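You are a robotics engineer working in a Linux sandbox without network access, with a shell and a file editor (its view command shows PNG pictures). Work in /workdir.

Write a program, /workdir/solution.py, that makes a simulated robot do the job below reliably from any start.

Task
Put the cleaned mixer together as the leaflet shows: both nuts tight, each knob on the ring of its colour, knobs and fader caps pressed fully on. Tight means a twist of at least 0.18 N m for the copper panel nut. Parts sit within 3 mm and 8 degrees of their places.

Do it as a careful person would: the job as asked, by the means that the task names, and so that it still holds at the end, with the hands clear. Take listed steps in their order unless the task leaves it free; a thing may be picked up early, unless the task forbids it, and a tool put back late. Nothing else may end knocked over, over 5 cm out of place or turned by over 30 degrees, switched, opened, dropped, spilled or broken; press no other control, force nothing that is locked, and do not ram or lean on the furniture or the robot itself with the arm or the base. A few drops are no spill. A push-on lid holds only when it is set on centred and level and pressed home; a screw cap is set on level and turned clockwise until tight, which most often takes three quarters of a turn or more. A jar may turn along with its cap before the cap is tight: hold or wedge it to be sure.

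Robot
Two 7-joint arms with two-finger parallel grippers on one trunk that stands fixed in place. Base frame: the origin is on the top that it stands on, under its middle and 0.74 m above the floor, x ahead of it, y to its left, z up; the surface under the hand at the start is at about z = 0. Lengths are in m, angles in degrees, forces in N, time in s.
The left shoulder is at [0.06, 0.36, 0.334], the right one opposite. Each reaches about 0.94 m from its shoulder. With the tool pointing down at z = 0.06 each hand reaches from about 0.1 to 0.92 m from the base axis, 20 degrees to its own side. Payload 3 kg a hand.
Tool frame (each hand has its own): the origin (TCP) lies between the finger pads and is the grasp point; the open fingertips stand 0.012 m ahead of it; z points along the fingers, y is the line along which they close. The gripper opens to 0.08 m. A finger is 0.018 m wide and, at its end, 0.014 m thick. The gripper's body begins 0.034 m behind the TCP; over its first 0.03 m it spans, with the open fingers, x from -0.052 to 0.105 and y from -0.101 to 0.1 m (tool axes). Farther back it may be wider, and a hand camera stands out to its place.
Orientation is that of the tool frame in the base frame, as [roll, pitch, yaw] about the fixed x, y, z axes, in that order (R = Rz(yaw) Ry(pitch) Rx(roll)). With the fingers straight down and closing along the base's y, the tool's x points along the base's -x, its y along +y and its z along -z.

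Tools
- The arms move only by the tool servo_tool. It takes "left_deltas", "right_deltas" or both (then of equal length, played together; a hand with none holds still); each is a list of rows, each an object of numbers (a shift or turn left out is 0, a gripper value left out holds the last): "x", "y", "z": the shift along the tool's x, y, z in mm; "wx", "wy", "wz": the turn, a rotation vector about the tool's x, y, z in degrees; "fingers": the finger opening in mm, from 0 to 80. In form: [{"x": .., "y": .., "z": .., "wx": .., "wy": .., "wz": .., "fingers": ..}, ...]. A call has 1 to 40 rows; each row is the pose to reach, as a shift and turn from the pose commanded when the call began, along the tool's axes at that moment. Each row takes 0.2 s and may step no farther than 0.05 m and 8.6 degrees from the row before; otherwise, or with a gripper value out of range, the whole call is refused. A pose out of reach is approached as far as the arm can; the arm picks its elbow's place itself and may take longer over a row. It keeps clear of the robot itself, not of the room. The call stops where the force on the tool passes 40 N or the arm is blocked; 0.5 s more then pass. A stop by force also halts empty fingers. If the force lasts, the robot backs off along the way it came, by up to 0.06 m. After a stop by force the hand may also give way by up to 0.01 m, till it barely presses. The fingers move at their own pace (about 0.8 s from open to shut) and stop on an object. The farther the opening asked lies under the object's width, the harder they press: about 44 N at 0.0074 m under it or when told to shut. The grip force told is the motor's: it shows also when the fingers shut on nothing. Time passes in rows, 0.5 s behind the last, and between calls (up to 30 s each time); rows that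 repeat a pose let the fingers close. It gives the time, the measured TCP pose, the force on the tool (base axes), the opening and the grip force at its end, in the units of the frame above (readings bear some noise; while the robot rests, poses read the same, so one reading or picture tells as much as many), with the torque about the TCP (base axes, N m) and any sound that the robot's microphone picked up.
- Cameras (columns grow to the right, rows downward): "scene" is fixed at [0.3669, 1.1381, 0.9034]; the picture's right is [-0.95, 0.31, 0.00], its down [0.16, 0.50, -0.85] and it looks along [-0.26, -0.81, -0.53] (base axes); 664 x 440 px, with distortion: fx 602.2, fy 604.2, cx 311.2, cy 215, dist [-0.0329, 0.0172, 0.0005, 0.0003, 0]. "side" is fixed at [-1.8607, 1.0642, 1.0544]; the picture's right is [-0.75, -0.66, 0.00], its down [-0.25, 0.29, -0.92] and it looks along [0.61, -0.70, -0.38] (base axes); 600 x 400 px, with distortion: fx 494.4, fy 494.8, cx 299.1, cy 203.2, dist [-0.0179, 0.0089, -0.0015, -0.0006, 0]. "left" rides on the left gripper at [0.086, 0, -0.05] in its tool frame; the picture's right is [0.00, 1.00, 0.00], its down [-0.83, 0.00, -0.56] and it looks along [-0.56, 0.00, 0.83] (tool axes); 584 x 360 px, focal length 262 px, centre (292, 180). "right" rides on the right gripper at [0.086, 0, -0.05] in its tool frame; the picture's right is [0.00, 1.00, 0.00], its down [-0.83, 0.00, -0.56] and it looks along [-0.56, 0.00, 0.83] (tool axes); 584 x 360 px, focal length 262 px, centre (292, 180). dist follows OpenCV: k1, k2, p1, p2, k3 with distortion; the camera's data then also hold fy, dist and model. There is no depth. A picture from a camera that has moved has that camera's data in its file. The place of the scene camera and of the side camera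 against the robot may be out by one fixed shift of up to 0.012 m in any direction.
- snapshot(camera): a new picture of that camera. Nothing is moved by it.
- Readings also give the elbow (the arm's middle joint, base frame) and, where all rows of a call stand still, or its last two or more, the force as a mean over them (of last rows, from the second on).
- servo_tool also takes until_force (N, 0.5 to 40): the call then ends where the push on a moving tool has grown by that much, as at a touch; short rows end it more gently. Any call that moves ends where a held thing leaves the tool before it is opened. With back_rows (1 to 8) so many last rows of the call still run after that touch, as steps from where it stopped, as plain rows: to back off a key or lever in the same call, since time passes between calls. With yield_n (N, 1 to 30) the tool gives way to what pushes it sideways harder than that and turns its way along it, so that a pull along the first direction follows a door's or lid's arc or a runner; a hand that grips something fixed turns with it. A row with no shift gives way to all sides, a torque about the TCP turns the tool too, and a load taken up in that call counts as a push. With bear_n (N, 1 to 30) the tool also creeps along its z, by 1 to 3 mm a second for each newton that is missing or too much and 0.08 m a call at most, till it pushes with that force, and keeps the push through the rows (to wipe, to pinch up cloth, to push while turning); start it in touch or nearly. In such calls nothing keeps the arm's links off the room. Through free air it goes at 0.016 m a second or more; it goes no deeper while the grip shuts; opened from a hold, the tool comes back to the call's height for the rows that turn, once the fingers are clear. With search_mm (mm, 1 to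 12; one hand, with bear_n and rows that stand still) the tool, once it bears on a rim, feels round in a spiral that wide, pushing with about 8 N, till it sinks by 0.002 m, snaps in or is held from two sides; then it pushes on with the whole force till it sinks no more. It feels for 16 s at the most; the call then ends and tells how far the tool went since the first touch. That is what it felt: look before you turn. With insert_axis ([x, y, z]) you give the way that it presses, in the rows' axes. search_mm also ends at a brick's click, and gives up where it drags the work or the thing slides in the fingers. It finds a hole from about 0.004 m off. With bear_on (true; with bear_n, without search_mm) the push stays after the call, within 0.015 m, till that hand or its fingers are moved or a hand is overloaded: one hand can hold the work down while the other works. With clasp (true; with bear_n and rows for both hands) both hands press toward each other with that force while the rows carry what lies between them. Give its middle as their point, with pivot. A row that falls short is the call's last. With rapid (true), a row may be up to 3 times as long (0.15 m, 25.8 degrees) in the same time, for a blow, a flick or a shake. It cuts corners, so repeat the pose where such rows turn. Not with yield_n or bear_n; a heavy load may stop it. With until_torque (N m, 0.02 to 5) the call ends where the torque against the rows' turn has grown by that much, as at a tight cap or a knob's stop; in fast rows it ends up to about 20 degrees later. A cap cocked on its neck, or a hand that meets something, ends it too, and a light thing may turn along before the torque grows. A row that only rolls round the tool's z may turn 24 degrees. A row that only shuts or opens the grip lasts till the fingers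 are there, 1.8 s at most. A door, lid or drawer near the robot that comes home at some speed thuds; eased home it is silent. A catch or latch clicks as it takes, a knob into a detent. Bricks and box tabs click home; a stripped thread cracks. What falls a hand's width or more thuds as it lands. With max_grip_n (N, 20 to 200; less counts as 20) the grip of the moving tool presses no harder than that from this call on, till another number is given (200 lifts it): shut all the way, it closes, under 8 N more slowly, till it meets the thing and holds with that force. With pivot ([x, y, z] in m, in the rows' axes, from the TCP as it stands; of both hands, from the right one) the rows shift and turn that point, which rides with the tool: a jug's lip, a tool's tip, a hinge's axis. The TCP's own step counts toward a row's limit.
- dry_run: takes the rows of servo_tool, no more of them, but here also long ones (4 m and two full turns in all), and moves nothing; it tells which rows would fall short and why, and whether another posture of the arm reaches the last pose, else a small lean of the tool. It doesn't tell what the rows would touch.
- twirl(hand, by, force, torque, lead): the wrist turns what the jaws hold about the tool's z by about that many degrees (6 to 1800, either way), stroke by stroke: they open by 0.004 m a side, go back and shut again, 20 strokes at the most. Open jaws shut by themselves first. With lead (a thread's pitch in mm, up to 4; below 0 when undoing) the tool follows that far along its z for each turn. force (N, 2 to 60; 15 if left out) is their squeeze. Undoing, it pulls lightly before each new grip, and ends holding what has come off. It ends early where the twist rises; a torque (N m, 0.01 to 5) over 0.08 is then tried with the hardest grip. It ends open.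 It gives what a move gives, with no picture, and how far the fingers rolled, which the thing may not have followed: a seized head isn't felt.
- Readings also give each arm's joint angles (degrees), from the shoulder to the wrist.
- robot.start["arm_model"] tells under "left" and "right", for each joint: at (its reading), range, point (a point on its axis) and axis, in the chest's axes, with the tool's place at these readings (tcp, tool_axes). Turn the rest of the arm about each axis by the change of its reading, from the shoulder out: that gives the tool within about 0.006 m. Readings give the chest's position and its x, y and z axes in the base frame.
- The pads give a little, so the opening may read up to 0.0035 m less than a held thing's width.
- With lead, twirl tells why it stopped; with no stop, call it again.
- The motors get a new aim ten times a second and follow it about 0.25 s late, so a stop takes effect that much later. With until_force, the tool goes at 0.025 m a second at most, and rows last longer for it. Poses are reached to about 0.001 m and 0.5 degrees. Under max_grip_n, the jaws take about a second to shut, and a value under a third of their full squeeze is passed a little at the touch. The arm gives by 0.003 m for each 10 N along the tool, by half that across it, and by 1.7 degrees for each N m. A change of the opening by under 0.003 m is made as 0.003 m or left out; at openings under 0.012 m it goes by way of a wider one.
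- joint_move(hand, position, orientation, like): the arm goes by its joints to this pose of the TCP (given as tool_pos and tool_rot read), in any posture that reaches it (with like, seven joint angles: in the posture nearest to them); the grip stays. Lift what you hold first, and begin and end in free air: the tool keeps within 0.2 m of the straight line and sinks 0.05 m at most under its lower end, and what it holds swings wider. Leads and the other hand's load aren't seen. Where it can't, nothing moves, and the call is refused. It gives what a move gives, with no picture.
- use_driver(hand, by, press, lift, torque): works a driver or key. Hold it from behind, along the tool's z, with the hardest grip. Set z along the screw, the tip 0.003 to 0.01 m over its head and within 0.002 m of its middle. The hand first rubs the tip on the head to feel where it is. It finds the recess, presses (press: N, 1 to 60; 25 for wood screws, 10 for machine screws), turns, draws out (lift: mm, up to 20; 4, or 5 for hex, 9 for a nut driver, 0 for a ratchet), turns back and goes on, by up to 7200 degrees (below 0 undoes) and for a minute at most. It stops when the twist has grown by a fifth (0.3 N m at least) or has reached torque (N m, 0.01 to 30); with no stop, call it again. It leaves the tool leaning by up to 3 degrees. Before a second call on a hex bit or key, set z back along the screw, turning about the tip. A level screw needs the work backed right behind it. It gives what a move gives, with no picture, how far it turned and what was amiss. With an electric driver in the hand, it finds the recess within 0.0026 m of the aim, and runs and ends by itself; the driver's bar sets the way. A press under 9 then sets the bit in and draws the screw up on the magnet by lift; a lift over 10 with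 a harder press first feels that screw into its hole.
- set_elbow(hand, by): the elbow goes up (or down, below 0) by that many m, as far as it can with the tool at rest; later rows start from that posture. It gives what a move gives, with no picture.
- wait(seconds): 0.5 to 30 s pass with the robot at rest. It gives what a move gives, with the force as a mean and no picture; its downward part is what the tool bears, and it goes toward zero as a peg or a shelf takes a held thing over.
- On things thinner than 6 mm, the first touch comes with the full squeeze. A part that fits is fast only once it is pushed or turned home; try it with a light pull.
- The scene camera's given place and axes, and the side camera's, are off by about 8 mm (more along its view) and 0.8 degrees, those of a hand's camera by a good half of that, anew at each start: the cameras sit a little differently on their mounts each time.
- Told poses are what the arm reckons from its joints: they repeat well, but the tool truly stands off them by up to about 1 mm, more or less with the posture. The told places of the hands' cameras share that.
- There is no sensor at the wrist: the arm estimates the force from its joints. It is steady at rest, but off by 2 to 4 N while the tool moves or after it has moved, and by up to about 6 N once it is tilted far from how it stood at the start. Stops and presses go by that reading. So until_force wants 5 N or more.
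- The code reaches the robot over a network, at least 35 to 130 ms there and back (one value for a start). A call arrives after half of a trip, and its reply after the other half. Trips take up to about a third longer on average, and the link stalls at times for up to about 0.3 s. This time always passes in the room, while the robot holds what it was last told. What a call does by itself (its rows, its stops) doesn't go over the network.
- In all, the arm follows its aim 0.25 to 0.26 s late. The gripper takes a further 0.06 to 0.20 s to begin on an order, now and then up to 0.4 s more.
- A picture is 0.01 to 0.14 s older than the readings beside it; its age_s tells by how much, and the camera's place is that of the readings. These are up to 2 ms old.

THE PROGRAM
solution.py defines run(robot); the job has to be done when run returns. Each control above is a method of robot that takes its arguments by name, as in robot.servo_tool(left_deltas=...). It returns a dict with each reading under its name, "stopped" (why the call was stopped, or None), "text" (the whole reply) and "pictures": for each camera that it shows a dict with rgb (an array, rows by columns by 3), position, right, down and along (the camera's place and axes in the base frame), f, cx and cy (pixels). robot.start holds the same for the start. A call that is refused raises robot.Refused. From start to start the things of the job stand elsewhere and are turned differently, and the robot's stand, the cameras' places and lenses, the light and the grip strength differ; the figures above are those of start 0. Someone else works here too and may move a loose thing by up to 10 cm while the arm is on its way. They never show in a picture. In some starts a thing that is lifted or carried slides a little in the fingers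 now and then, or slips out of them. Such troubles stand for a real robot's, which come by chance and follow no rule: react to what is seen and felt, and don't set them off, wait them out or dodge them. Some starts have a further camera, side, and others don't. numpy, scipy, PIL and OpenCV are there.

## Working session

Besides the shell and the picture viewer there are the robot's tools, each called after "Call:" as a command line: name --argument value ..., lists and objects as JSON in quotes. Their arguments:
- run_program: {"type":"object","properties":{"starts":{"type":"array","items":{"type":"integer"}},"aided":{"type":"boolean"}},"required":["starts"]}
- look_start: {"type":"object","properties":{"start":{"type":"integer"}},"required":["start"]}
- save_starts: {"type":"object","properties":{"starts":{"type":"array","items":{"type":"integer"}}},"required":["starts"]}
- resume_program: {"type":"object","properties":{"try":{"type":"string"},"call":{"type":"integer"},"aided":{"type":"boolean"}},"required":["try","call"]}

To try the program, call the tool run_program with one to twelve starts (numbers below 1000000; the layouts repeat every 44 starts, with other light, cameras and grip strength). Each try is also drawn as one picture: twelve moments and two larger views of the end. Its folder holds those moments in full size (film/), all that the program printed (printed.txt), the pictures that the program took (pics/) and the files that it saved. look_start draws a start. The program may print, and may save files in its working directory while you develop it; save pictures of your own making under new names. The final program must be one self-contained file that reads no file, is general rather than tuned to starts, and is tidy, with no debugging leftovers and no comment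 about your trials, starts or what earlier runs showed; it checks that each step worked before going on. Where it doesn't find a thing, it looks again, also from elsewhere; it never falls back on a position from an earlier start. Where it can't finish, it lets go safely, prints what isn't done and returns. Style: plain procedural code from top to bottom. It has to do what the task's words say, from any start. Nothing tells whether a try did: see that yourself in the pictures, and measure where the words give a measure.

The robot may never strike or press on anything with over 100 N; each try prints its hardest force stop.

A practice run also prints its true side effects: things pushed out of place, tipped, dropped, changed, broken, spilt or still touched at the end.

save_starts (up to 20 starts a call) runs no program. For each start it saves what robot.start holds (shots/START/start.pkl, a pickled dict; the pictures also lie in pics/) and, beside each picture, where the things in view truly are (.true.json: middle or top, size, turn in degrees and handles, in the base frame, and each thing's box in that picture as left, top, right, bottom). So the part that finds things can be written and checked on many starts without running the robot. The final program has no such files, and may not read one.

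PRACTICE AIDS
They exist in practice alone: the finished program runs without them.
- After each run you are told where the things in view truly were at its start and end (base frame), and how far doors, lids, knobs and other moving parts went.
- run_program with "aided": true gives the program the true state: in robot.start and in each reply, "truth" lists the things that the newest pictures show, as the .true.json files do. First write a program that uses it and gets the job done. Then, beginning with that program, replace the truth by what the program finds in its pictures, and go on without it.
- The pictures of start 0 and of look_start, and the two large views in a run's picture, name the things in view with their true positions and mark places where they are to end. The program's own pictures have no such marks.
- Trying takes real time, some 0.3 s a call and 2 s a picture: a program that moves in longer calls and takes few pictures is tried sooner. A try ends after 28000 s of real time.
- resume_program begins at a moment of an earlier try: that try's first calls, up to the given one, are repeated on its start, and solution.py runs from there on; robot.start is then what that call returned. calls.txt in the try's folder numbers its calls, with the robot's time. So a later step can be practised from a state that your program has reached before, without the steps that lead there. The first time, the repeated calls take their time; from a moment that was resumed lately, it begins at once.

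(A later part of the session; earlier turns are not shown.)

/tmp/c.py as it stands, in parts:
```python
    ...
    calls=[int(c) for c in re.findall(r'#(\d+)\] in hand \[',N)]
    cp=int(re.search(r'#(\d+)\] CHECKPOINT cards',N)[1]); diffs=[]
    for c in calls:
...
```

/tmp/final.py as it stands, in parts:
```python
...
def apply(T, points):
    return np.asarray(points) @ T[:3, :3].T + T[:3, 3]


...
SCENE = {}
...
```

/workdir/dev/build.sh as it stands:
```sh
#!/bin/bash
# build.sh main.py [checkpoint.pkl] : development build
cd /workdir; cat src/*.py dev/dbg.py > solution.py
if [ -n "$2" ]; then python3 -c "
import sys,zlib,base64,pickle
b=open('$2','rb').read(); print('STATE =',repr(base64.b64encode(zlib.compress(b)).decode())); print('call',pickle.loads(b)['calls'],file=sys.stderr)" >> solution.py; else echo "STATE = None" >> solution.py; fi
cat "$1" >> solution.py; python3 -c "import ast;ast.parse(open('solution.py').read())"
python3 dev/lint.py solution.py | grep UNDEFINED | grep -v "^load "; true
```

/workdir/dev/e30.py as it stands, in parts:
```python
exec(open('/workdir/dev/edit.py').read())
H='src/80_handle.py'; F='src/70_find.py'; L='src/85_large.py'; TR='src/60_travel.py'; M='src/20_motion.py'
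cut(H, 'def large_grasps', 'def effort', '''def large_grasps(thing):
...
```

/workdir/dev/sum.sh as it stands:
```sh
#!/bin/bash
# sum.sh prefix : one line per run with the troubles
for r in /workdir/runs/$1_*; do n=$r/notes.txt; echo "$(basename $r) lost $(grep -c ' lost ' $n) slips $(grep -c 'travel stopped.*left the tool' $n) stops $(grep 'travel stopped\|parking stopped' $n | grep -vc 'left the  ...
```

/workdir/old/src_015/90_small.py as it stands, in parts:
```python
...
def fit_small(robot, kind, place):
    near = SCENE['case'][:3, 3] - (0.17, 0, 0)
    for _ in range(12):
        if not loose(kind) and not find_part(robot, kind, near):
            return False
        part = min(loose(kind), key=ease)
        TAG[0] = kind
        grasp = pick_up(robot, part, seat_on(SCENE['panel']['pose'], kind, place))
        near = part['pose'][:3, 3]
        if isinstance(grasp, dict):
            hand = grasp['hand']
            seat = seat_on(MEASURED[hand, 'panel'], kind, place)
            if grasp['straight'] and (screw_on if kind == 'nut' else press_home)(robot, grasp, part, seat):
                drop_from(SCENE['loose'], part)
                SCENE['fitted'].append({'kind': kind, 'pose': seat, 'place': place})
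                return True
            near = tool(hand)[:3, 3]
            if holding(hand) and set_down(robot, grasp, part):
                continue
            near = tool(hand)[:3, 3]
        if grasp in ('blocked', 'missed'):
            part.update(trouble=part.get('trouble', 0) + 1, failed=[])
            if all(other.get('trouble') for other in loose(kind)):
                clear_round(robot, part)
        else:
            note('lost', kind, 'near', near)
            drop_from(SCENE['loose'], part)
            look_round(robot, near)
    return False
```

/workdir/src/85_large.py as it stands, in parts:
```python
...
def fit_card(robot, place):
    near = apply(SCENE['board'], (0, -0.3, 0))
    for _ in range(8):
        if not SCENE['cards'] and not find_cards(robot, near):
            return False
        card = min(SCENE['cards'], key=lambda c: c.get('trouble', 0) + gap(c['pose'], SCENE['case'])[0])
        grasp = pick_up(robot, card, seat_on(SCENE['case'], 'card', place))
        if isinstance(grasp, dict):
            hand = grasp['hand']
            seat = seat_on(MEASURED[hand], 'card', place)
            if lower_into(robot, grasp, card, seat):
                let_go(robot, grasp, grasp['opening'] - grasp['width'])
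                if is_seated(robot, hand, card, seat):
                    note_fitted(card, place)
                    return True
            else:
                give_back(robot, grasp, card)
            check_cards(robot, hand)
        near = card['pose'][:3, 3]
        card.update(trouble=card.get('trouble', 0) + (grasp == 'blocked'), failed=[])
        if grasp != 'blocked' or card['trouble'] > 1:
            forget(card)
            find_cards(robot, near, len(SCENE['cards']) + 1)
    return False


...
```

```bash
cd /workdir && sed -i "s/CHECKPOINT cards/grasp panel/" /tmp/c.py && python3 /tmp/c.py
```

```text
041_start102 12 | th 5 hold min 0.56 med 0.98 wrong max 0.44 empty max 0.00 | th 1.5 hold min 0.63 med 0.98 wrong max 0.52 empty max 0.00 diff max 2.8Traceback (most recent call last):
  File "/tmp/c.py", line 13, in <module>
    cp=int(re.search(r'#(\d+)\] grasp panel',N)[1]); diffs=[]
           ~~~~~~~~~~~~~~~~~~~~~~~~~~~~~~~~~~~~^^^
TypeError: 'NoneType' object is not subscriptable
```

```bash
cd /workdir && sed -i "s/^    out={5/    if 'grasp panel' not in N: continue\n    out={5/" /tmp/c.py && python3 /tmp/c.py
```

```text
041_start102 12 | th 5 hold min 0.56 med 0.98 wrong max 0.44 empty max 0.00 | th 1.5 hold min 0.63 med 0.98 wrong max 0.52 empty max 0.00 diff max 2.8
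041_start111 11 | th 5 hold min 0.85 med 0.95 wrong max 0.40 empty max 0.14 | th 1.5 hold min 0.90 med 0.97 wrong max 0.51 empty max 0.19 diff max 0.4
041_start113 10 | th 5 hold min 0.66 med 0.96 wrong max 0.30 empty max 0.00 | th 1.5 hold min 0.75 med 0.98 wrong max 0.30 empty max 0.00 diff max 0.8
041_start66 9 | th 5 hold min 0.58 med 0.94 wrong max 0.29 empty max 0.08 | th 1.5 hold min 0.72 med 0.98 wrong max 0.35 empty max 0.10 diff max 9.0
041_start68 9 | th 5 hold min 0.58 med 0.97 wrong max 0.47 empty max 0.00 | th 1.5 hold min 0.78 med 0.98 wrong max 0.55 empty max 0.00 diff max 0.5
041_start70 13 | th 5 hold min 0.97 med 0.98 wrong max 0.56 empty max 0.00 | th 1.5 hold min 0.98 med 1.00 wrong max 0.63 empty max 0.08 diff max 1.6
041_start71 12 | th 5 hold min 0.54 med 0.98 wrong max 0.47 empty max 0.00 | th 1.5 hold min 0.69 med 0.98 wrong max 0.58 empty max 0.00 diff max 0.9
041_start72 11 | th 5 hold min 0.93 med 0.98 wrong max 0.54 empty max 0.16 | th 1.5 hold min 0.95 med 1.00 wrong max 0.52 empty max 0.17 diff max 0.5
041_start73 10 | th 5 hold min 0.49 med 0.91 wrong max 0.56 empty max 0.18 | th 1.5 hold min 0.64 med 0.98 wrong max 0.37 empty max 0.21 diff max 149.9
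041_start88 9 | th 5 hold min 0.93 med 0.98 wrong max 0.49 empty max 0.00 | th 1.5 hold min 0.95 med 1.00 wrong max 0.57 empty max 0.14 diff max 0.3
041_start90 11 | th 5 hold min 0.79 med 0.98 wrong max 0.51 empty max 0.00 | th 1.5 hold min 0.95 med 0.98 wrong max 0.62 empty max 0.00 diff max 0.3
051_start106 12 | th 5 hold min 0.56 med 0.96 wrong max 0.45 empty max 0.00 | th 1.5 hold min 0.61 med 0.98 wrong max 0.58 empty max 0.00 diff max 2.8
051_start157 10 | th 5 hold min 0.56 med 0.85 wrong max 0.38 empty max 0.00 | th 1.5 hold min 0.72 med 0.95 wrong max 0.42 empty max 0.06 diff max 2.0
051_start159 9 | th 5 hold min 0.65 med 0.98 wrong max 0.53 empty max 0.00 | th 1.5 hold min 0.72 med 0.98 wrong max 0.58 empty max 0.00 diff max 0.7
051_start200 9 | th 5 hold min 0.55 med 0.97 wrong max 0.30 empty max 0.14 | th 1.5 hold min 0.71 med 0.97 wrong max 0.58 empty max 0.14 diff max 0.6
051_start231 10 | th 5 hold min 0.67 med 0.95 wrong max 0.33 empty max 0.00 | th 1.5 hold min 0.90 med 0.97 wrong max 0.57 empty max 0.00 diff max 0.8
051_start237 16 | th 5 hold min 0.62 med 0.91 wrong max 0.31 empty max 0.00 | th 1.5 hold min 0.80 med 0.95 wrong max 0.40 empty max 0.00 diff max 151.0
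051_start267 10 | th 5 hold min 0.68 med 0.96 wrong max 0.56 empty max 0.13 | th 1.5 hold min 0.73 med 0.97 wrong max 0.54 empty max 0.11 diff max 0.7
051_start273 9 | th 5 hold min 0.62 med 0.98 wrong max 0.62 empty max 0.17 | th 1.5 hold min 0.73 med 0.98 wrong max 0.66 empty max 0.19 diff max 0.4
051_start283 9 | th 5 hold min 0.57 med 0.98 wrong max 0.32 empty max 0.05 | th 1.5 hold min 0.69 med 0.98 wrong max 0.58 empty max 0.06 diff max 0.4
051_start332 15 | th 5 hold min 0.52 med 0.69 wrong max 0.27 empty max 0.14 | th 1.5 hold min 0.67 med 0.94 wrong max 0.40 empty max 0.15 diff max 148.5
051_start353 9 | th 5 hold min 0.58 med 0.97 wrong max 0.52 empty max 0.00 | th 1.5 hold min 0.77 med 0.97 wrong max 0.57 empty max 0.00 diff max 0.3
051_start378 12 | th 5 hold min 0.93 med 0.98 wrong max 0.57 empty max 0.07 | th 1.5 hold min 0.93 med 1.00 wrong max 0.60 empty max 0.08 diff max 0.4
```

```bash
cd /workdir && python3 - <<'E'
s=open('src/85_large.py').read()
old="""    near = apply(SCENE['board'], (0, -0.3, 0))
    for _ in range(8):"""
assert old in s
open('src/85_large.py','w').write(s.replace(old,old.replace('range(8)','range(12)')))
E
dev/build.sh dev/empty.py
```

```text
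(no output)
```

Call:
run_program --starts '[30,31,34,38,400,401,402,403]'

```text
start 30: the program ran to its end; ended at 1213 s after 610 calls; force stops 0; side effects: none; picture: runs/057_start30/film.png
truly, at the start (base frame, m): channel card middle [0.395, -0.155, 0.031], turned 101.0 degrees; channel card middle [0.42, -0.245, 0.031], turned 90.0 degrees; channel card middle [0.376, -0.404, 0.031], turned -41.0 degrees; mixer panel middle [0.41, 0.26, 0.04], turned -90.0 degrees; copper panel nut middle [0.29, 0.254, 0.019], turned 93.0 degrees; copper panel nut middle [0.186, 0.052, 0.007], turned 85.0 degrees; blue knob middle [0.22, -0.306, 0.021], turned 91.0 degrees; fader cap middle [0.256, -0.111, 0.02], turned 165.0 degrees; blue knob middle [0.255, -0.328, 0.021], turned -108.0 degrees; white knob middle [0.218, -0.201, 0.021], turned 122.0 degrees; fader cap middle [0.3, -0.091, 0.02], turned 112.0 degrees; fader cap middle [0.194, -0.045, 0.007], turned -138.0 degrees; mixer leaflet middle [0.639, -0.001, 0.133], turned -90.0 degrees; mixer case middle [0.415, 0.0, 0.037], turned -90.0 degrees; brown job board middle [0.365, 0.0, 0.012], turned -90.0 degrees
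truly, at the end (base frame, m): channel card middle [0.417, 0.055, 0.049], turned -90.0 degrees; channel card middle [0.416, 0.0, 0.049], turned -91.0 degrees; channel card middle [0.415, -0.054, 0.049], turned -91.0 degrees; mixer panel middle [0.416, 0.0, 0.068], turned -91.0 degrees; copper panel nut middle [0.482, 0.091, 0.062], turned 64.0 degrees; copper panel nut middle [0.481, -0.091, 0.062], turned 128.0 degrees; blue knob middle [0.455, 0.055, 0.065], turned -134.0 degrees; white knob middle [0.419, 0.0, 0.065], turned 61.0 degrees; fader cap middle [0.376, 0.0, 0.064], turned -91.0 degrees; blue knob middle [0.454, 0.0, 0.065], turned -75.0 degrees; white knob middle [0.418, -0.054, 0.065], turned 155.0 degrees; fader cap middle [0.375, -0.054, 0.064], turned 89.0 degrees; blue knob middle [0.453, -0.055, 0.065], turned 27.0 degrees; white knob middle [0.42, 0.055, 0.065], turned 89.0 degrees; fader cap middle [0.377, 0.055, 0.064], turned 89.0 degrees; door lever middle [0.664, 0.762, 0.281], turned to -0.0 degrees (shut 0.0, open 40.0)
truly, parts that move: door lever turns from 0 (shut) to 40 (open) degrees: -0 at the start, -0 to -0 on the way, -0 at the end
The mixer is put together.

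start 31: the program ran to its end; ended at 1076 s after 524 calls; force stops 0; side effects: none; picture: runs/057_start31/film.png
truly, at the start (base frame, m): channel card middle [0.42, -0.17, 0.031], turned -90.0 degrees; channel card middle [0.42, -0.245, 0.031], turned 90.0 degrees; channel card middle [0.462, -0.412, 0.029], turned -61.0 degrees; mixer panel middle [0.41, 0.26, 0.04], turned -90.0 degrees; copper panel nut middle [0.232, 0.096, 0.019], turned 134.0 degrees; copper panel nut middle [0.229, 0.24, 0.019], turned -145.0 degrees; blue knob middle [0.225, -0.304, 0.021], turned -123.0 degrees; white knob middle [0.165, 0.119, 0.009], turned 124.0 degrees; fader cap middle [0.199, -0.223, 0.007], turned 112.0 degrees; blue knob middle [0.18, -0.004, 0.009], turned 70.0 degrees; white knob middle [0.174, 0.249, 0.009], turned 89.0 degrees; fader cap middle [0.22, -0.167, 0.02], turned 0.0 degrees; blue knob middle [0.303, -0.08, 0.021], turned -141.0 degrees; white knob middle [0.232, 0.151, 0.021], turned -79.0 degrees; fader cap middle [0.262, -0.38, 0.02], turned 86.0 degrees; mixer leaflet middle [0.644, 0.044, 0.133], turned -90.0 degrees
truly, at the end (base frame, m): channel card middle [0.417, 0.056, 0.049], turned -90.0 degrees; channel card middle [0.417, 0.001, 0.049], turned -90.0 degrees; channel card middle [0.416, -0.055, 0.049], turned -90.0 degrees; mixer panel middle [0.416, 0.001, 0.068], turned -90.0 degrees; copper panel nut middle [0.482, -0.091, 0.062], turned 70.0 degrees; copper panel nut middle [0.483, 0.091, 0.062], turned -117.0 degrees; blue knob middle [0.455, 0.056, 0.065], turned 13.0 degrees; white knob middle [0.42, 0.001, 0.065], turned 93.0 degrees; fader cap middle [0.377, 0.056, 0.064], turned -89.0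 degrees; blue knob middle [0.454, -0.055, 0.065], turned 69.0 degrees; white knob middle [0.42, 0.056, 0.065], turned -69.0 degrees; fader cap middle [0.376, -0.055, 0.064], turned 89.0 degrees; blue knob middle [0.455, 0.001, 0.065], turned -158.0 degrees; white knob middle [0.419, -0.055, 0.065], turned -166.0 degrees; fader cap middle [0.377, 0.001, 0.064], turned -91.0 degrees; work shorts middle [0.228, -0.82, 0.003], its own corners (two of the hem, then the upper outer ends) [[-0.01, -0.503, 0.006], [-0.009, -1.137, 0.006], [0.47, -1.018, 0.007], [0.469, -0.625, 0.011]], the middle of its top edge [0.47, -0.82, 0.002], 100% lying open
The mixer is put together.

start 34: the program ran to its end; ended at 1139 s after 563 calls; force stops 0; side effects: none; picture: runs/057_start34/film.png
truly, at the start (base frame, m): channel card middle [0.42, -0.17, 0.031], turned -90.0 degrees; channel card middle [0.42, -0.245, 0.031], turned 90.0 degrees; channel card middle [0.435, -0.352, 0.031], turned 127.0 degrees; mixer panel middle [0.41, 0.26, 0.04], turned -90.0 degrees; copper panel nut middle [0.198, 0.309, 0.007], turned -47.0 degrees; copper panel nut middle [0.241, 0.027, 0.019], turned -129.0 degrees; blue knob middle [0.264, -0.355, 0.021], turned -174.0 degrees; white knob middle [0.215, -0.085, 0.021], turned -137.0 degrees; fader cap middle [0.271, -0.116, 0.02], turned 65.0 degrees; blue knob middle [0.231, -0.234, 0.021], turned 58.0 degrees; white knob middle [0.285, 0.35, 0.021], turned 81.0 degrees; fader cap middle [0.174, -0.05, 0.008], turned -9.0 degrees; blue knob middle [0.228, 0.095, 0.021], turned -129.0 degrees; white knob middle [0.189, 0.184, 0.009], turned 37.0 degrees; fader cap middle [0.18, -0.289, 0.008], turned 62.0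 degrees; mixer leaflet middle [0.643, -0.052, 0.133], turned -90.0 degrees
truly, at the end (base frame, m): channel card middle [0.416, 0.055, 0.049], turned -91.0 degrees; channel card middle [0.415, -0.001, 0.049], turned -90.0 degrees; channel card middle [0.414, -0.055, 0.049], turned -91.0 degrees; mixer panel middle [0.414, 0.0, 0.068], turned -91.0 degrees; copper panel nut middle [0.481, 0.091, 0.062], turned 160.0 degrees; copper panel nut middle [0.48, -0.091, 0.062], turned -113.0 degrees; blue knob middle [0.454, 0.055, 0.065], turned -130.0 degrees; white knob middle [0.417, -0.055, 0.065], turned -109.0 degrees; fader cap middle [0.375, 0.0, 0.064], turned 89.0 degrees; blue knob middle [0.453, -0.001, 0.065], turned 148.0 degrees; white knob middle [0.418, -0.001, 0.065], turned -10.0 degrees; fader cap middle [0.374, -0.054, 0.064], turned -91.0 degrees; blue knob middle [0.452, -0.055, 0.065], turned -130.0 degrees; white knob middle [0.419, 0.055, 0.065], turned 29.0 degrees; fader cap middle [0.376, 0.055, 0.064], turned 90.0 degrees; work shorts middle [0.228, -0.82, 0.003], its own corners (two of the hem, then the upper outer ends) [[-0.01, -0.503, 0.006], [-0.009, -1.137, 0.006], [0.47, -1.018, 0.007], [0.469, -0.625, 0.011]], the middle of its top edge [0.47, -0.82, 0.002], 100% lying open
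The mixer is put together.

start 38: the program ran to its end; ended at 1122 s after 555 calls; force stops 0; side effects: none; picture: runs/057_start38/film.png
truly, at the start (base frame, m): channel card middle [0.42, -0.22, 0.031], turned -90.0 degrees; channel card middle [0.42, -0.295, 0.031], turned 90.0 degrees; channel card middle [0.413, -0.424, 0.031], turned -108.0 degrees; mixer panel middle [0.41, 0.21, 0.04], turned -90.0 degrees; copper panel nut middle [0.228, 0.065, 0.019], turned 10.0 degrees; copper panel nut middle [0.221, 0.165, 0.019], turned -55.0 degrees; blue knob middle [0.237, -0.079, 0.021], turned -49.0 degrees; white knob middle [0.193, -0.211, 0.009], turned 125.0 degrees; fader cap middle [0.296, -0.079, 0.02], turned -45.0 degrees; blue knob middle [0.175, -0.172, 0.009], turned 158.0 degrees; white knob middle [0.184, 0.234, 0.008], turned -85.0 degrees; fader cap middle [0.181, -0.036, 0.008], turned 96.0 degrees; blue knob middle [0.294, -0.211, 0.021], turned 44.0 degrees; white knob middle [0.28, 0.063, 0.021], turned 24.0 degrees; fader cap middle [0.185, -0.287, 0.008], turned -36.0 degrees; mixer leaflet middle [0.64, -0.124, 0.133], turned -90.0 degrees
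truly, at the end (base frame, m): channel card middle [0.416, 0.007, 0.049], turned -90.0 degrees; channel card middle [0.415, -0.048, 0.049], turned -90.0 degrees; channel card middle [0.415, -0.103, 0.049], turned -90.0 degrees; mixer panel middle [0.415, -0.048, 0.068], turned -90.0 degrees; copper panel nut middle [0.481, -0.14, 0.062], turned -46.0 degrees; copper panel nut middle [0.482, 0.042, 0.062], turned -24.0 degrees; blue knob middle [0.453, -0.104, 0.065], turned -35.0 degrees; white knob middle [0.418, -0.048, 0.065], turned 124.0 degrees; fader cap middle [0.375, -0.048, 0.064], turned -90.0 degrees; blue knob middle [0.454, 0.007, 0.065], turned -172.0 degrees; white knob middle [0.419, 0.007, 0.065], turned 112.0 degrees; fader cap middle [0.375, -0.103, 0.064], turned 89.0 degrees; blue knob middle [0.453, -0.048, 0.065], turned 133.0 degrees; white knob middle [0.418, -0.103, 0.065], turned 35.0 degrees; fader cap middle [0.376, 0.007, 0.064], turned 90.0 degrees; work shorts middle [0.228, -0.87, 0.003], its own corners (two of the hem, then the upper outer ends) [[-0.01, -0.553, 0.006], [-0.01, -1.187, 0.006], [0.47, -1.068, 0.007], [0.469, -0.675, 0.011]], the middle of its top edge [0.47, -0.87, 0.002], 100% lying open
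The mixer is put together.

start 400: the program ran to its end; ended at 897 s after 457 calls; force stops 0; side effects: none; picture: runs/057_start400/film.png
truly, at the start (base frame, m): channel card middle [0.44, -0.173, 0.031], turned -84.0 degrees; channel card middle [0.413, -0.257, 0.031], turned -85.0 degrees; channel card middle [0.47, -0.328, 0.031], turned 93.0 degrees; mixer panel middle [0.41, 0.26, 0.04], turned -90.0 degrees; copper panel nut middle [0.284, 0.301, 0.019], turned 58.0 degrees; copper panel nut middle [0.288, 0.149, 0.019], turned -2.0 degrees; blue knob middle [0.224, -0.237, 0.021], turned 175.0 degrees; white knob middle [0.306, 0.088, 0.021], turned -54.0 degrees; fader cap middle [0.182, -0.168, 0.008], turned -96.0 degrees; blue knob middle [0.195, 0.082, 0.009], turned -10.0 degrees; white knob middle [0.191, -0.029, 0.009], turned 139.0 degrees; fader cap middle [0.178, -0.075, 0.008], turned -44.0 degrees; blue knob middle [0.212, 0.011, 0.021], turned -18.0 degrees; white knob middle [0.26, 0.045, 0.021], turned 63.0 degrees; fader cap middle [0.226, -0.277, 0.02], turned 58.0 degrees; mixer leaflet middle [0.646, -0.058, 0.133], turned -89.0 degrees
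truly, at the end (base frame, m): channel card middle [0.417, 0.055, 0.049], turned -91.0 degrees; channel card middle [0.416, 0.0, 0.049], turned -91.0 degrees; channel card middle [0.416, -0.055, 0.049], turned -91.0 degrees; mixer panel middle [0.416, 0.0, 0.068], turned -90.0 degrees; copper panel nut middle [0.483, 0.091, 0.062], turned 83.0 degrees; copper panel nut middle [0.481, -0.091, 0.062], turned -53.0 degrees; blue knob middle [0.455, 0.054, 0.065], turned -80.0 degrees; white knob middle [0.419, 0.0, 0.065], turned -54.0 degrees; fader cap middle [0.376, 0.0, 0.064], turned 89.0 degrees; blue knob middle [0.454, -0.001, 0.065], turned -11.0 degrees; white knob middle [0.42, 0.055, 0.065], turned 139.0 degrees; fader cap middle [0.376, -0.055, 0.064], turned -91.0 degrees; blue knob middle [0.454, -0.056, 0.065], turned -19.0 degrees; white knob middle [0.419, -0.055, 0.065], turned 78.0 degrees; fader cap middle [0.377, 0.055, 0.064], turned 89.0 degrees; door lever middle [0.664, 0.761, 0.281], turned to -0.0 degrees (shut 0.0, open 40.0)
truly, parts that move: door lever turns from 0 (shut) to 40 (open) degrees: -0 at the start, -0 to -0 on the way, -0 at the end
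The mixer is put together.

start 401: the program ran to its end; ended at 1041 s after 496 calls; force stops 0; side effects: none; picture: runs/057_start401/film.png
truly, at the start (base frame, m): channel card middle [0.382, -0.165, 0.031], turned -83.0 degrees; channel card middle [0.381, -0.252, 0.031], turned 85.0 degrees; channel card middle [0.478, -0.39, 0.031], turned 157.0 degrees; mixer panel middle [0.41, 0.26, 0.04], turned -90.0 degrees; copper panel nut middle [0.168, 0.106, 0.007], turned 146.0 degrees; copper panel nut middle [0.293, 0.286, 0.019], turned -169.0 degrees; blue knob middle [0.221, 0.107, 0.021], turned -168.0 degrees; white knob middle [0.239, -0.073, 0.021], turned 111.0 degrees; fader cap middle [0.183, 0.014, 0.008], turned 1.0 degrees; blue knob middle [0.189, -0.267, 0.009], turned -22.0 degrees; white knob middle [0.212, 0.179, 0.021], turned 40.0 degrees; fader cap middle [0.255, -0.116, 0.02], turned 131.0 degrees; blue knob middle [0.244, -0.154, 0.021], turned 103.0 degrees; white knob middle [0.24, -0.269, 0.021], turned 130.0 degrees; fader cap middle [0.303, -0.112, 0.02], turned -62.0 degrees; mixer leaflet middle [0.644, 0.09, 0.133], turned -91.0 degrees
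truly, at the end (base frame, m): channel card middle [0.417, 0.054, 0.049], turned -91.0 degrees; channel card middle [0.417, 0.0, 0.049], turned -90.0 degrees; channel card middle [0.415, -0.056, 0.049], turned -90.0 degrees; mixer panel middle [0.417, 0.0, 0.068], turned -90.0 degrees; copper panel nut middle [0.483, 0.09, 0.062], turned 141.0 degrees; copper panel nut middle [0.481, -0.092, 0.062], turned 144.0 degrees; blue knob middle [0.453, -0.056, 0.065], turned -167.0 degrees; white knob middle [0.418, -0.056, 0.065], turned 141.0 degrees; fader cap middle [0.375, -0.055, 0.064], turned -90.0 degrees; blue knob middle [0.455, 0.054, 0.065], turned 143.0 degrees; white knob middle [0.42, 0.0, 0.065], turned -51.0 degrees; fader cap middle [0.377, 0.055, 0.064], turned -90.0 degrees; blue knob middle [0.455, -0.001, 0.065], turned -162.0 degrees; white knob middle [0.42, 0.054, 0.065], turned -113.0 degrees; fader cap middle [0.377, 0.0, 0.064], turned -91.0 degrees; work shorts middle [0.228, -0.82, 0.003], its own corners (two of the hem, then the upper outer ends) [[-0.01, -0.503, 0.006], [-0.01, -1.137, 0.006], [0.47, -1.018, 0.007], [0.469, -0.625, 0.011]], the middle of its top edge [0.47, -0.82, 0.002], 100% lying open
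The mixer is put together.

start 402: the program ran to its end; ended at 1009 s after 500 calls; force stops 0; side effects: none; picture: runs/057_start402/film.png
truly, at the start (base frame, m): channel card middle [0.415, -0.188, 0.031], turned -69.0 degrees; channel card middle [0.339, -0.386, 0.031], turned 81.0 degrees; channel card middle [0.509, -0.335, 0.031], turned -163.0 degrees; mixer panel middle [0.41, 0.26, 0.04], turned -90.0 degrees; copper panel nut middle [0.223, 0.085, 0.019], turned -72.0 degrees; copper panel nut middle [0.216, 0.343, 0.019], turned -168.0 degrees; blue knob middle [0.279, -0.222, 0.021], turned 132.0 degrees; white knob middle [0.236, 0.211, 0.021], turned 111.0 degrees; fader cap middle [0.305, -0.311, 0.02], turned 85.0 degrees; blue knob middle [0.186, 0.099, 0.009], turned 5.0 degrees; white knob middle [0.292, 0.183, 0.021], turned -172.0 degrees; fader cap middle [0.219, -0.177, 0.02], turned 150.0 degrees; blue knob middle [0.26, 0.111, 0.021], turned 92.0 degrees; white knob middle [0.172, -0.205, 0.009], turned 95.0 degrees; fader cap middle [0.233, -0.05, 0.02], turned -166.0 degrees; mixer leaflet middle [0.645, -0.002, 0.133], turned -88.0 degrees
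truly, at the end (base frame, m): channel card middle [0.42, 0.052, 0.049], turned -92.0 degrees; channel card middle [0.415, -0.057, 0.049], turned -92.0 degrees; channel card middle [0.418, -0.002, 0.049], turned -92.0 degrees; mixer panel middle [0.418, -0.003, 0.068], turned -93.0 degrees; copper panel nut middle [0.48, -0.096, 0.062], turned -148.0 degrees; copper panel nut middle [0.487, 0.086, 0.062], turned -26.0 degrees; blue knob middle [0.458, 0.05, 0.065], turned -143.0 degrees; white knob middle [0.421, -0.002, 0.065], turned 75.0 degrees; fader cap middle [0.378, 0.0, 0.064], turned 88.0 degrees; blue knob middle [0.456, -0.003, 0.065], turned -14.0 degrees; white knob middle [0.418, -0.057, 0.065], turned 110.0 degrees; fader cap middle [0.38, 0.054, 0.064], turned 88.0 degrees; blue knob middle [0.453, -0.058, 0.065], turned 90.0 degrees; white knob middle [0.423, 0.052, 0.065], turned -162.0 degrees; fader cap middle [0.375, -0.055, 0.064], turned -92.0 degrees; work shorts middle [0.228, -0.82, 0.003], its own corners (two of the hem, then the upper outer ends) [[-0.01, -0.503, 0.006], [-0.01, -1.137, 0.006], [0.47, -1.018, 0.007], [0.469, -0.625, 0.011]], the middle of its top edge [0.47, -0.82, 0.002], 100% lying open
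The mixer is put together.

start 403: the program ran to its end; ended at 1213 s after 616 calls; force stops 0; side effects: none; picture: runs/057_start403/film.png
truly, at the start (base frame, m): channel card middle [0.42, -0.27, 0.031], turned -90.0 degrees; channel card middle [0.501, -0.468, 0.031], turned -160.0 degrees; channel card middle [0.364, -0.493, 0.031], turned 52.0 degrees; mixer panel middle [0.41, 0.16, 0.04], turned -90.0 degrees; copper panel nut middle [0.193, 0.042, 0.007], turned 107.0 degrees; copper panel nut middle [0.195, 0.147, 0.007], turned -79.0 degrees; blue knob middle [0.24, -0.363, 0.021], turned -158.0 degrees; white knob middle [0.166, -0.083, 0.009], turned -40.0 degrees; blue knob middle [0.234, -0.212, 0.021], turned 150.0 degrees; white knob middle [0.191, -0.106, 0.009], turned 17.0 degrees; fader cap middle [0.221, -0.461, 0.02], turned -77.0 degrees; blue knob middle [0.266, 0.081, 0.021], turned 120.0 degrees; white knob middle [0.173, -0.212, 0.009], turned 130.0 degrees; fader cap middle [0.265, -0.124, 0.02], turned -16.0 degrees; mixer leaflet middle [0.641, -0.1, 0.133], turned -90.0 degrees; mixer case middle [0.415, -0.1, 0.037], turned -90.0 degrees
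truly, at the end (base frame, m): channel card middle [0.416, -0.043, 0.049], turned -90.0 degrees; channel card middle [0.416, -0.098, 0.049], turned -90.0 degrees; channel card middle [0.416, -0.154, 0.049], turned -90.0 degrees; mixer panel middle [0.416, -0.098, 0.068], turned -90.0 degrees; copper panel nut middle [0.481, -0.19, 0.062], turned 127.0 degrees; copper panel nut middle [0.482, -0.008, 0.062], turned -54.0 degrees; blue knob middle [0.454, -0.043, 0.065], turned 78.0 degrees; white knob middle [0.419, -0.154, 0.065], turned 50.0 degrees; fader cap middle [0.376, -0.043, 0.064], turned -90.0 degrees; blue knob middle [0.454, -0.098, 0.065], turned -119.0 degrees; white knob middle [0.419, -0.098, 0.065], turned 32.0 degrees; fader cap middle [0.376, -0.098, 0.064], turned -90.0 degrees; blue knob middle [0.454, -0.154, 0.065], turned 117.0 degrees; white knob middle [0.419, -0.043, 0.065], turned -142.0 degrees; fader cap middle [0.376, -0.154, 0.064], turned -90.0 degrees; door lever middle [0.664, 0.662, 0.281], turned to -0.0 degrees (shut 0.0, open 40.0)
truly, parts that move: door lever turns from 0 (shut) to 40 (open) degrees: -0 at the start, -0 to -0 on the way, -0 at the end
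The mixer is put together.
```

```bash
cd /workdir; dev/sum.sh 057; for s in 30 31 34 38 400 401 402 403; do echo "== $s: $(grep 'in hand \[' runs/057_start$s/notes.txt | awk '{print $NF}' | tr '\n' ' ')"; done; grep -h "force stop\|hardest" runs/055_start3[01]/*.txt | head; tail -3 runs/055_start30/calls.txt; head -30 runs/055_start30/calls.txt | cut -c1-200
```

```text
057_start30 lost 2 slips 1 stops 0 nograsp 0 setdown 4 dry 5 jm 5 probes 4 tip 0 limit 0 leant 0 tight 6,7, END [] []
057_start31 lost 1 slips 1 stops 0 nograsp 0 setdown 2 dry 0 jm 8 probes 0 tip 0 limit 0 leant 0 tight 6,6, END [] []
057_start34 lost 2 slips 0 stops 0 nograsp 0 setdown 2 dry 5 jm 10 probes 0 tip 0 limit 0 leant 0 tight 6,6, END [] []
057_start38 lost 2 slips 1 stops 0 nograsp 0 setdown 4 dry 0 jm 9 probes 0 tip 0 limit 0 leant 0 tight 6,6, END [] []
057_start400 lost 0 slips 0 stops 0 nograsp 0 setdown 0 dry 0 jm 4 probes 0 tip 0 limit 0 leant 0 tight 6,6, END [] []
057_start401 lost 0 slips 0 stops 0 nograsp 0 setdown 0 dry 0 jm 10 probes 2 tip 0 limit 0 leant 0 tight 6,6, END [] []
057_start402 lost 0 slips 0 stops 0 nograsp 0 setdown 0 dry 0 jm 7 probes 4 tip 0 limit 0 leant 0 tight 6,6, END [] []
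057_start403 lost 2 slips 3 stops 0 nograsp 0 setdown 6 dry 0 jm 8 probes 0 tip 0 limit 0 leant 0 tight 6,6, END [] []
== 30: 1.0 1.0 0.95 0.98 0.74 0.97 0.98 0.98 0.98 0.97 0.98 0.97 
== 31: 0.95 0.97 0.98 1.0 0.9 0.85 0.97 0.97 0.98 0.97 0.99 0.99 
== 34: 0.94 0.92 1.0 0.98 0.72 0.95 1.0 0.73 0.97 0.94 0.99 0.99 
== 38: 0.97 0.98 1.0 0.98 0.98 0.98 0.98 0.98 0.98 0.96 0.96 0.96 
== 400: 0.94 0.97 0.98 0.97 0.94 0.98 1.0 0.74 0.95 0.95 1.0 1.0 
== 401: 1.0 0.94 0.95 0.98 0.72 0.95 1.0 0.78 0.93 0.97 0.98 1.0 
== 402: 0.98 0.97 0.98 0.98 0.98 1.0 0.98 0.98 0.96 0.75 0.84 0.95 0.98 0.98 
== 403: 0.97 0.98 1.0 1.0 0.95 0.98 1.0 0.97 0.68 0.92 0.85 0.94 0.95 
628 1350.3 s servo_tool
629 1355.1 s servo_tool
630 1357.3 s joint_move
1 1.4 s servo_tool
2 1.6 s snapshot
3 1.7 s snapshot
4 3.6 s servo_tool
5 3.7 s snapshot
6 3.8 s snapshot
7 9.8 s servo_tool
8 12.6 s servo_tool
9 15.0 s servo_tool
10 15.2 s snapshot
11 18.1 s servo_tool
12 18.3 s snapshot
13 21.5 s servo_tool
14 21.6 s snapshot
15 25.1 s servo_tool
16 28.3 s servo_tool
17 28.4 s snapshot
18 34.8 s servo_tool
19 35.0 s snapshot
20 36.8 s servo_tool
21 37.0 s snapshot
22 38.3 s servo_tool
23 42.7 s servo_tool
24 47.1 s servo_tool
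25 51.1 s servo_tool
26 51.2 s snapshot
27 54.2 s servo_tool
28 54.4 s snapshot
29 57.4 s servo_tool
30 57.5 s snapshot
```

```bash
cd /workdir && cat src/90_small.py src/99_run.py | grep -v "^\s*note(" ; for s in 30 31; do awk '{t=$2; d=t-p; p=t; c=substr($4,1,2); if(c=="se")printf "%.0f ",d; else if (c=="sn") printf "[%d] ",$1; else printf "%s ",toupper(c)}' runs/055_start$s/calls.txt; echo; echo; done
```

```text
# ------------------------------------------------------------------ nuts, knobs and caps

TIGHT = 0.2         # N m
NUT_GRIP = 32       # N; at this squeeze the fingers slip round a nut before they overtighten it
NUT_OPENING = 31 * MM
# A part that rests higher than this above its seat has not gone on.
ON_TOP = {'nut': 10 * MM, 'blue': 7.5 * MM, 'white': 7.5 * MM, 'cap': 5 * MM}
# Spots to try in that case, in the tool's frame.
PROBES = sorted(((1.5 * (x + y % 2 / 2) * MM, 1.3 * y * MM, 0) for x in range(-2, 3) for y in range(-2, 3)),
                key=lambda p: np.hypot(0.8 * p[0], p[1]) - 0.01 * p[0])[:19]
DOUBTS = []         # what is on, but not surely tight or home


def check_small_hold(view, grasp, part):
    """Corrects how high a small part sits in the fingers; tells whether it is still about where it was gripped."""
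    expected = view['tool'] @ grasp['held']
    T, share = fit([view], MARK[part['kind']], expected, (0.3, 0.3, 3, 0.1, 0.1, 0.1))
    sunk = (expected - T)[2, 3]
    LOG[-1].update(held=grasp['held'], kind=part['kind'])
    if share < 0.4 or not -2 * MM < sunk < 3.5 * MM:
        return False
    grasp['held'] = inv(view['tool']) @ T
    return True


def aim_small(robot, grasp, part, place):
    """Takes the held part over its place and looks at both; gives the tool's pose for the part home, or None."""
    hand, kind = grasp['hand'], part['kind']
    expected = tool_at_seat(hand, kind, grasp['held'], seat_on(SCENE['case'], kind, place))
    if not carry(robot, grasp, part, raised(expected, 0.03)):
        return None
    view = look(robot, hand)
    held = apply(inv(SCENE['case']), (tool(hand) @ grasp['held'])[:3, 3]) + np.outer((-0.6, 0.6), SIZE[kind])
    case, share = fit([view], mixer_model([held]), SCENE['case'], (8, 8, 2, 0.3, 0.3, 3), (12, 8, 5, 3, 2))
    grasp['mixer lost'] = share < 0.6
    if grasp['mixer lost'] or not check_small_hold(view, grasp, part):
        return None
    note_case(case)
    return tool_at_seat(hand, kind, grasp['held'], pose(seat_on(case, kind, place)[:3, 3], SCENE['case'][:3, :3]))


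def twist(robot, hand, degrees, rows):
    """Turns the tool clockwise; gives the torque against it at the end."""
    reply = servo(robot, {hand: [{'wz': angle} for angle in np.linspace(0, degrees, rows + 1)[1:].tolist()]})
    return reply[hand + '_moment'][2]


def thread_takes(robot, hand):
    """Gives the nut its first stroke and tells, by a light pull, whether the thread has taken."""
    move(robot, {hand: raised(tool(hand), -MM)}, MM)
    twist(robot, hand, STROKE, 8)
    start = tool(hand)
    move(robot, {hand: raised(start, 7 * MM)}, MM, until_force=7)
    return (tool(hand) - start)[2, 3] < 4 * MM and holding(hand)


def bring_on(robot, grasp, part, place):
    """Lowers the held part onto its stud, shaft or lever, and tries round the spot while it lands on top.
    Gives the tool's pose for the part home, or None."""
    hand, kind = grasp['hand'], part['kind']
    for probes in (PROBES[:7], PROBES[:1] + PROBES[7:]):
        goal = aim_small(robot, grasp, part, place)
        if goal is None:
            return None
        settle(robot, hand, raised(goal, tool(hand)[2, 3] - goal[2, 3]))
        lower(robot, hand, raised(goal, 0.016), 0.004)
        for k, probe in enumerate(probes):
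            aim = goal @ pose(probe)
            if k:
                height = tool(hand)[2, 3] - goal[2, 3]
                clear = max(height, ON_TOP[kind] + 2 * MM) + 2.5 * MM
                move(robot, {hand: [raised(tool(hand), clear - height), raised(aim, clear)]}, 0.01)
            height = lower(robot, hand, aim, MM, 4 * MM)
            if not holding(hand):
                return None
            if height < ON_TOP[kind] and (kind != 'nut' or thread_takes(robot, hand)):
                return aim
    return None


def is_on(views, kind, place):
    """Whether the views show the top of a part of the kind at that place of the mixer."""
    seat = seat_on(SCENE['case'], kind, place)
    fits = [fit([view], MARK[kind], seat, (2, 2, 0.5, 0.1, 0.1, 2), (4, 3, 2)) for view in views]
    return any(share > 0.5 and gap(T, seat)[0] < 3 * MM for T, share in fits)


def view_mixer(robot, hand):
    """Two views of the closed mixer, from which its pose is brought up to date."""
    views = [view_of(robot, hand, apply(SCENE['case'], (0.03, 0, 0.03)), 0.18, 0, pitch) for pitch in (30, 12)]
    case, share = fit(views, mixer_model(), SCENE['case'], (8, 8, 1, 0.3, 0.3, 3))
    if share > 0.6:
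        note_case(case)
    return views


def snapped(since):
    return any('snap' in sound for sound in HEARD[since:])


def press_home(robot, grasp, part, place):
    """Puts a knob or cap on and presses till it snaps, if need be with the fingertips on its top."""
    hand, kind, since = grasp['hand'], part['kind'], len(HEARD)
    goal = bring_on(robot, grasp, part, place)
    if goal is None:
        return False
    for force in (20, 28, 30):
        if not snapped(since):
            servo(robot, {hand: [{}] * 5}, bear_n=force)
    let_go(robot, grasp)
    top = downward((goal @ grasp['held'])[:3, 3] + (0, 0, SIZE[kind][2] / 2 + 0.012), yaw_of(SCENE['case']))
    for force in (28, 34):
        if not snapped(since):
            move(robot, {hand: raised(top, 0.02)}, 0.02, 0)
            grip(robot, hand, 0)
            lower(robot, hand, top, 0.002, 3 * MM)
            move(robot, {hand: raised(top, -0.014)}, MM, until_force=force)
            rise(robot, hand, 0.04)
    if not snapped(since):
        if not is_on(view_mixer(robot, hand), kind, place):
            return False
        DOUBTS.append(f'the {NAMES[kind]} at {place} mm was not heard to snap home')
    return True


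def is_tight(robot, hand):
    """Tries the nut's torque: what the wrist reads in turning it, less what the open hand reads at the same angles."""
    sweeps = []
    for width in (NUT_OPENING, 0):
        servo(robot, {hand: [{'wz': angle} for angle in (-20, -40, -49, -44, -39)]})
        grip(robot, hand, width)
        sweeps.append(np.array([twist(robot, hand, 3, 1) for _ in range(13)]))
    tight = holding(hand) and (sweeps[1] - sweeps[0]).max() > TIGHT
    twist(robot, hand, 12, 2)
    grip(robot, hand, NUT_OPENING)
    return tight


def screw_on(robot, grasp, nut, place):
    """Puts a nut on its stud, runs it down the thread of about six turns and goes on till it is tight."""
    hand = grasp['hand']
    goal = bring_on(robot, grasp, nut, place)
    if goal is None:
        return False
    home = downward((goal @ grasp['held'])[:3, 3] + (0, 0, 7.5 * MM), yaw_of(SCENE['case']) - STROKE / 2)
    angles = np.linspace(0, -STROKE, 5).tolist()
    stroke = [{'wz': a} for a in angles[1:]] + [{'wz': a, 'fingers': 0} for a in angles[::-1]]
    stroke.append({'fingers': NUT_OPENING / MM})
    grip(robot, hand, NUT_OPENING)
    for k in range(14):
        settle(robot, hand, raised(home, max(0, 5 - k) * MM))
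        servo(robot, {hand: stroke * (4 if k < 6 else 2)}, max_grip_n=NUT_GRIP)
        if k >= 6 and is_tight(robot, hand):
            break
    else:
        DOUBTS.append(f'the nut at {place} mm was not felt to be tight')
    let_go(robot, grasp, 4 * MM)
    return True


def clear_round(robot, part):
    """Takes away the nearest neighbour of a part that the hand cannot get at; tells whether there was one."""
    for other in sorted(SCENE['loose'], key=lambda p: gap(p['pose'], part['pose'])[0])[1:4]:
        grasp = gap(other['pose'], part['pose'])[0] < 0.11 and pick_up(robot, other, None)
        if isinstance(grasp, dict):
            set_down(robot, grasp, other)
            return True
    return False


def ease(part):
    column = from_columns(part['pose'][:3, 3])
    return part.get('trouble', 0) + 3 * (part['sure'] < 0.45) + tilt_of(part['pose']) / 360 - column


def fit_small(robot, kind, place):
    """Fits a loose part of the kind. One that lies or hangs awkwardly is first stood up on the board."""
    near = SCENE['case'][:3, 3] - (0.17, 0, 0)
    for _ in range(24):
        if not loose(kind) and not find_part(robot, kind, near):
            return False
        part = min(loose(kind), key=ease)
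        TAG[0] = kind
        grasp = pick_up(robot, part, seat_on(SCENE['case'], kind, place))
        near = part['pose'][:3, 3]
        if isinstance(grasp, dict):
            hand = grasp['hand']
            if grasp['straight'] and (screw_on if kind == 'nut' else press_home)(robot, grasp, part, place):
                note_fitted(part, place)
                return True
            standing = holding(hand) and set_down(robot, grasp, part)
            near = tool(hand)[:3, 3]
            if grasp.get('mixer lost'):
                find_mixer(robot, hand)
            if standing:
                continue
        if grasp in ('blocked', 'missed'):
            part.update(trouble=part.get('trouble', 0) + 1, failed=[])
            others_left = any(not other.get('trouble') for other in loose(kind))
            if others_left or (part['trouble'] == 1 and clear_round(robot, part)):
                continue
        if grasp == 'gone' and part.get('seen again'):
            SCENE['ghosts'].append(part['pose'])
        forget(part)
        look_round(robot, kind, near)
        for other in loose(kind):
            other['seen again'] = other.get('seen again') or gap(other['pose'], part['pose'])[0] < 8 * MM
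    return False


# ------------------------------------------------------------------ the job

def prepare(robot):
    """Finds the large things and calibrates both cameras; tells whether that worked."""
    views = find_layout(robot)
    if views is None or not all(calibrate(robot, hand) and measure_case(robot, hand) for hand in HANDS):
        return False
    note_layout(views)
    for view in views:
        add_cards(view)
    return True


def fit_small_parts(robot):
    """Fits the nuts, knobs and caps, looks them over and fits again what has come off; gives what is not on."""
    TAG[0] = 'survey'
    if not SCENE['loose']: # dev
        survey(robot)
    for _ in range(2):
        for kind, place in SMALL_STEPS:
            if not is_fitted(kind, place): checkpoint('step%d' % SMALL_STEPS.index((kind, place)))
            if not is_fitted(kind, place) and not fit_small(robot, kind, place):
                return [step for step in SMALL_STEPS if not is_fitted(*step)]
        checkpoint('final')
        TAG[0] = 'final'
        views = view_mixer(robot, 'left')
        missing = [(kind, place) for kind, place in SMALL_STEPS if not is_on(views, kind, place)]
        if not missing:
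            break
        SCENE['fitted'] = [thing for thing in SCENE['fitted'] if (thing['kind'], thing['place']) not in missing]
        SCENE['loose'] = []
    return missing


def assemble(robot):
    """Does the leaflet's steps in their order; gives a list of what is not done."""
    if not MEASURED and not prepare(robot):
        return ['the case and the panel were not found, so nothing is fitted']
    checkpoint('cards')
    if not fit_cards(robot):
        return ['not all cards are in, so the panel, nuts, knobs and caps are off']
    checkpoint('panel')
    if not is_fitted('panel', (0, 0)) and not fit_panel(robot):
        return ['the panel is not seated, so the nuts, knobs and caps are off']
    checkpoint('survey')
    return [f'the {NAMES[kind]} at {place} mm is not on' for kind, place in fit_small_parts(robot)]


def withdraw(robot):
    """Sets down whatever a hand still holds and takes both hands away from the work."""
    for hand in HANDS:
        if holding(hand):
            lower(robot, hand, raised(tool(hand), 0.013 - tool(hand)[2, 3]), 0.003)
            let_go(robot, {'hand': hand}, 0.014)
    for hand in HANDS:
        if 'case' in SCENE:
            park(robot, hand)


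def run(robot):
    NOW.update(robot.start)
    MOUNT.update(left=np.eye(4), right=np.eye(4))
    GAINS.update(left=np.ones(3), right=np.ones(3))
    for state in (SCENE, MEASURED, HEARD, DOUBTS):
        state.clear()
    SCENE.update(cards=[], loose=[], fitted=[], ghosts=[])
    robot = begin(robot)
    try:
        undone = assemble(robot)
    except Exception as error:
        undone = [f'the work broke off with {len(SCENE["fitted"])} of 15 parts fitted: {error!r}']
    withdraw(robot)
    print('Not done: ' + '; '.join(undone + DOUBTS) if undone + DOUBTS else 'The mixer is put together.')
    dump()
1 [2] [3] 2 [5] [6] 6 3 2 [10] 3 [12] 3 [14] 4 3 [17] 6 [19] 2 [21] 1 4 4 4 [26] 3 [28] 3 [30] 4 3 [33] 7 [35] 2 [37] DR 2 [40] DR 1 4 1 2 [46] 1 3 3 [50] 1 2 [53] 2 1 1 5 1 1 4 3 [62] DR 3 [65] DR 1 3 1 2 [71] 1 3 3 [75] 1 2 [78] 1 1 5 1 2 4 3 [86] DR 4 [89] DR 1 3 2 2 [95] 1 3 [98] 1 2 [101] 1 1 1 5 2 2 2 [109] 1 4 DR 3 [114] DR 1 3 2 2 [120] 2 3 [123] 1 2 [126] 1 1 5 1 1 2 [133] 3 [135] 4 [137] 1 3 3 3 3 [143] 4 [145] DR 3 3 [149] DR 1 4 1 2 3 [156] 1 1 2 3 1 1 2 2 1 1 1 12 1 1 13 1 1 12 1 1 12 1 13 1 1 12 1 7 2 1 1 1 1 1 1 1 1 1 1 1 1 1 1 2 1 1 1 1 1 1 1 1 1 1 1 1 1 1 1 1 1 1 6 2 1 1 1 1 1 1 1 1 1 1 1 1 1 1 2 1 1 1 1 1 1 1 1 1 1 1 1 1 1 1 1 1 1 DR 4 [256] DR 1 4 2 1 2 1 4 4 JO 4 [268] 3 [270] 9 5 DR 4 4 [276] DR 1 3 2 1 3 [283] 1 1 2 3 2 1 2 2 1 1 1 12 1 12 1 1 12 1 1 13 1 1 13 1 1 12 1 1 6 2 1 1 1 1 1 1 1 1 1 1 1 1 1 1 2 1 1 1 1 1 1 1 1 1 1 1 1 1 1 1 2 1 1 DR 3 [349] DR 1 3 2 1 3 [356] 1 1 2 5 2 1 1 1 4 4 JO DR 4 4 [371] DR 1 3 1 1 2 1 WA 1 4 4 JO 4 [385] 2 [387] 9 5 DR 4 4 [393] DR 1 3 2 1 2 1 WA 1 4 3 JO 4 [407] 2 [409] 7 4 DR 4 4 [415] DR 1 4 1 1 4 [422] 1 1 2 4 2 2 1 JO DR 5 [433] DR 1 3 1 1 5 [440] 1 1 2 4 2 2 2 2 DR 2 [451] DR 1 3 2 2 2 [458] 1 1 2 3 4 2 2 1 DR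 3 [469] DR 1 4 1 1 3 [476] 1 1 2 5 2 2 2 2 8 5 JO JO DR DR DR DR DR DR 4 4 [497] DR 1 3 2 1 DR 1 2 4 1 2 DR 2 [511] DR 1 4 1 1 4 [518] 1 1 2 5 2 2 1 DR 2 [528] DR 1 3 1 2 2 [535] 1 1 2 4 2 2 1 5 5 JO JO DR 4 4 [550] DR 1 3 1 1 4 [557] 1 1 2 4 2 2 2 1 DR 2 [568] DR 2 4 2 1 DR 1 3 1 2 1 1 2 1 4 4 JO 3 [587] 2 [589] 6 4 DR 4 4 [595] DR 1 4 1 1 DR 4 3 4 2 1 DR 2 [609] DR 2 4 1 2 4 [616] 1 1 2 4 2 2 2 4 [625] 2 [627] 2 5 JO 

1 [2] [3] 2 [5] [6] 6 3 2 [10] 3 [12] 3 [14] 3 3 [17] 6 [19] 2 [21] 1 4 4 3 [26] 3 [28] 3 [30] 3 3 [33] 7 [35] 2 [37] DR 2 [40] DR 1 3 1 2 [46] 1 2 [49] 1 2 [52] 1 1 1 5 1 1 2 [60] DR 3 [63] DR 1 3 1 2 [69] 1 3 3 [73] 1 2 [76] 2 1 1 5 1 1 4 3 [85] DR 4 [88] DR 1 3 1 2 [94] 1 3 [97] 1 2 [100] 1 1 1 5 2 1 2 [108] 1 4 DR 3 [113] DR 1 3 1 2 [119] 1 3 [122] 1 2 [125] 1 1 1 4 1 1 2 [133] 3 [135] 3 [137] 1 3 3 3 3 [143] 4 [145] DR 5 [148] DR 1 3 1 1 3 [155] 1 1 2 3 2 1 2 1 1 1 1 12 1 1 12 1 1 12 1 1 12 1 1 13 1 1 13 1 1 6 2 1 1 1 1 1 1 1 1 1 1 1 1 1 1 2 1 1 1 1 1 1 1 1 1 1 1 1 1 1 1 1 1 1 JO DR 4 [223] DR 1 3 1 1 3 [230] 1 1 2 3 1 2 2 2 1 1 12 1 1 13 1 1 13 1 1 12 1 1 12 1 1 12 1 6 2 1 1 1 1 1 1 1 1 1 1 1 1 1 1 2 1 1 1 1 1 1 1 1 1 1 1 1 1 1 1 2 1 1 DR 3 [295] DR 1 3 1 2 3 [302] 1 1 2 2 2 1 4 2 2 1 DR 2 [315] DR 1 3 1 2 2 [322] 1 1 2 2 1 1 4 2 2 1 6 5 JO JO JO DR 4 4 [341] DR 1 3 1 1 3 3 [349] 1 1 2 4 2 2 1 6 5 JO DR 4 4 [363] DR 1 4 1 1 4 [370] 1 1 2 5 2 2 1 DR 3 [380] DR 1 3 1 2 3 [387] 2 1 2 5 2 2 1 JO DR 3 3 [399] DR 1 3 1 2 3 3 [407] 1 2 4 2 2 2 1 4 3 3 JO DR 4 4 [422] DR 1 3 1 1 3 [429] 1 1 2 4 2 2 2 1 JO DR 4 3 [442] DR 1 3 1 1 4 4 [450] 1 1 2 4 2 2 2 DR 3 [460] DR 1 3 1 1 DR 1 2 4 1 1 DR 4 [474] DR 1 3 1 1 DR 1 4 4 1 1 DR 2 [488] DR 1 3 1 1 3 [495] 1 1 2 4 2 2 1 4 [504] 2 [506] 1 5 
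```

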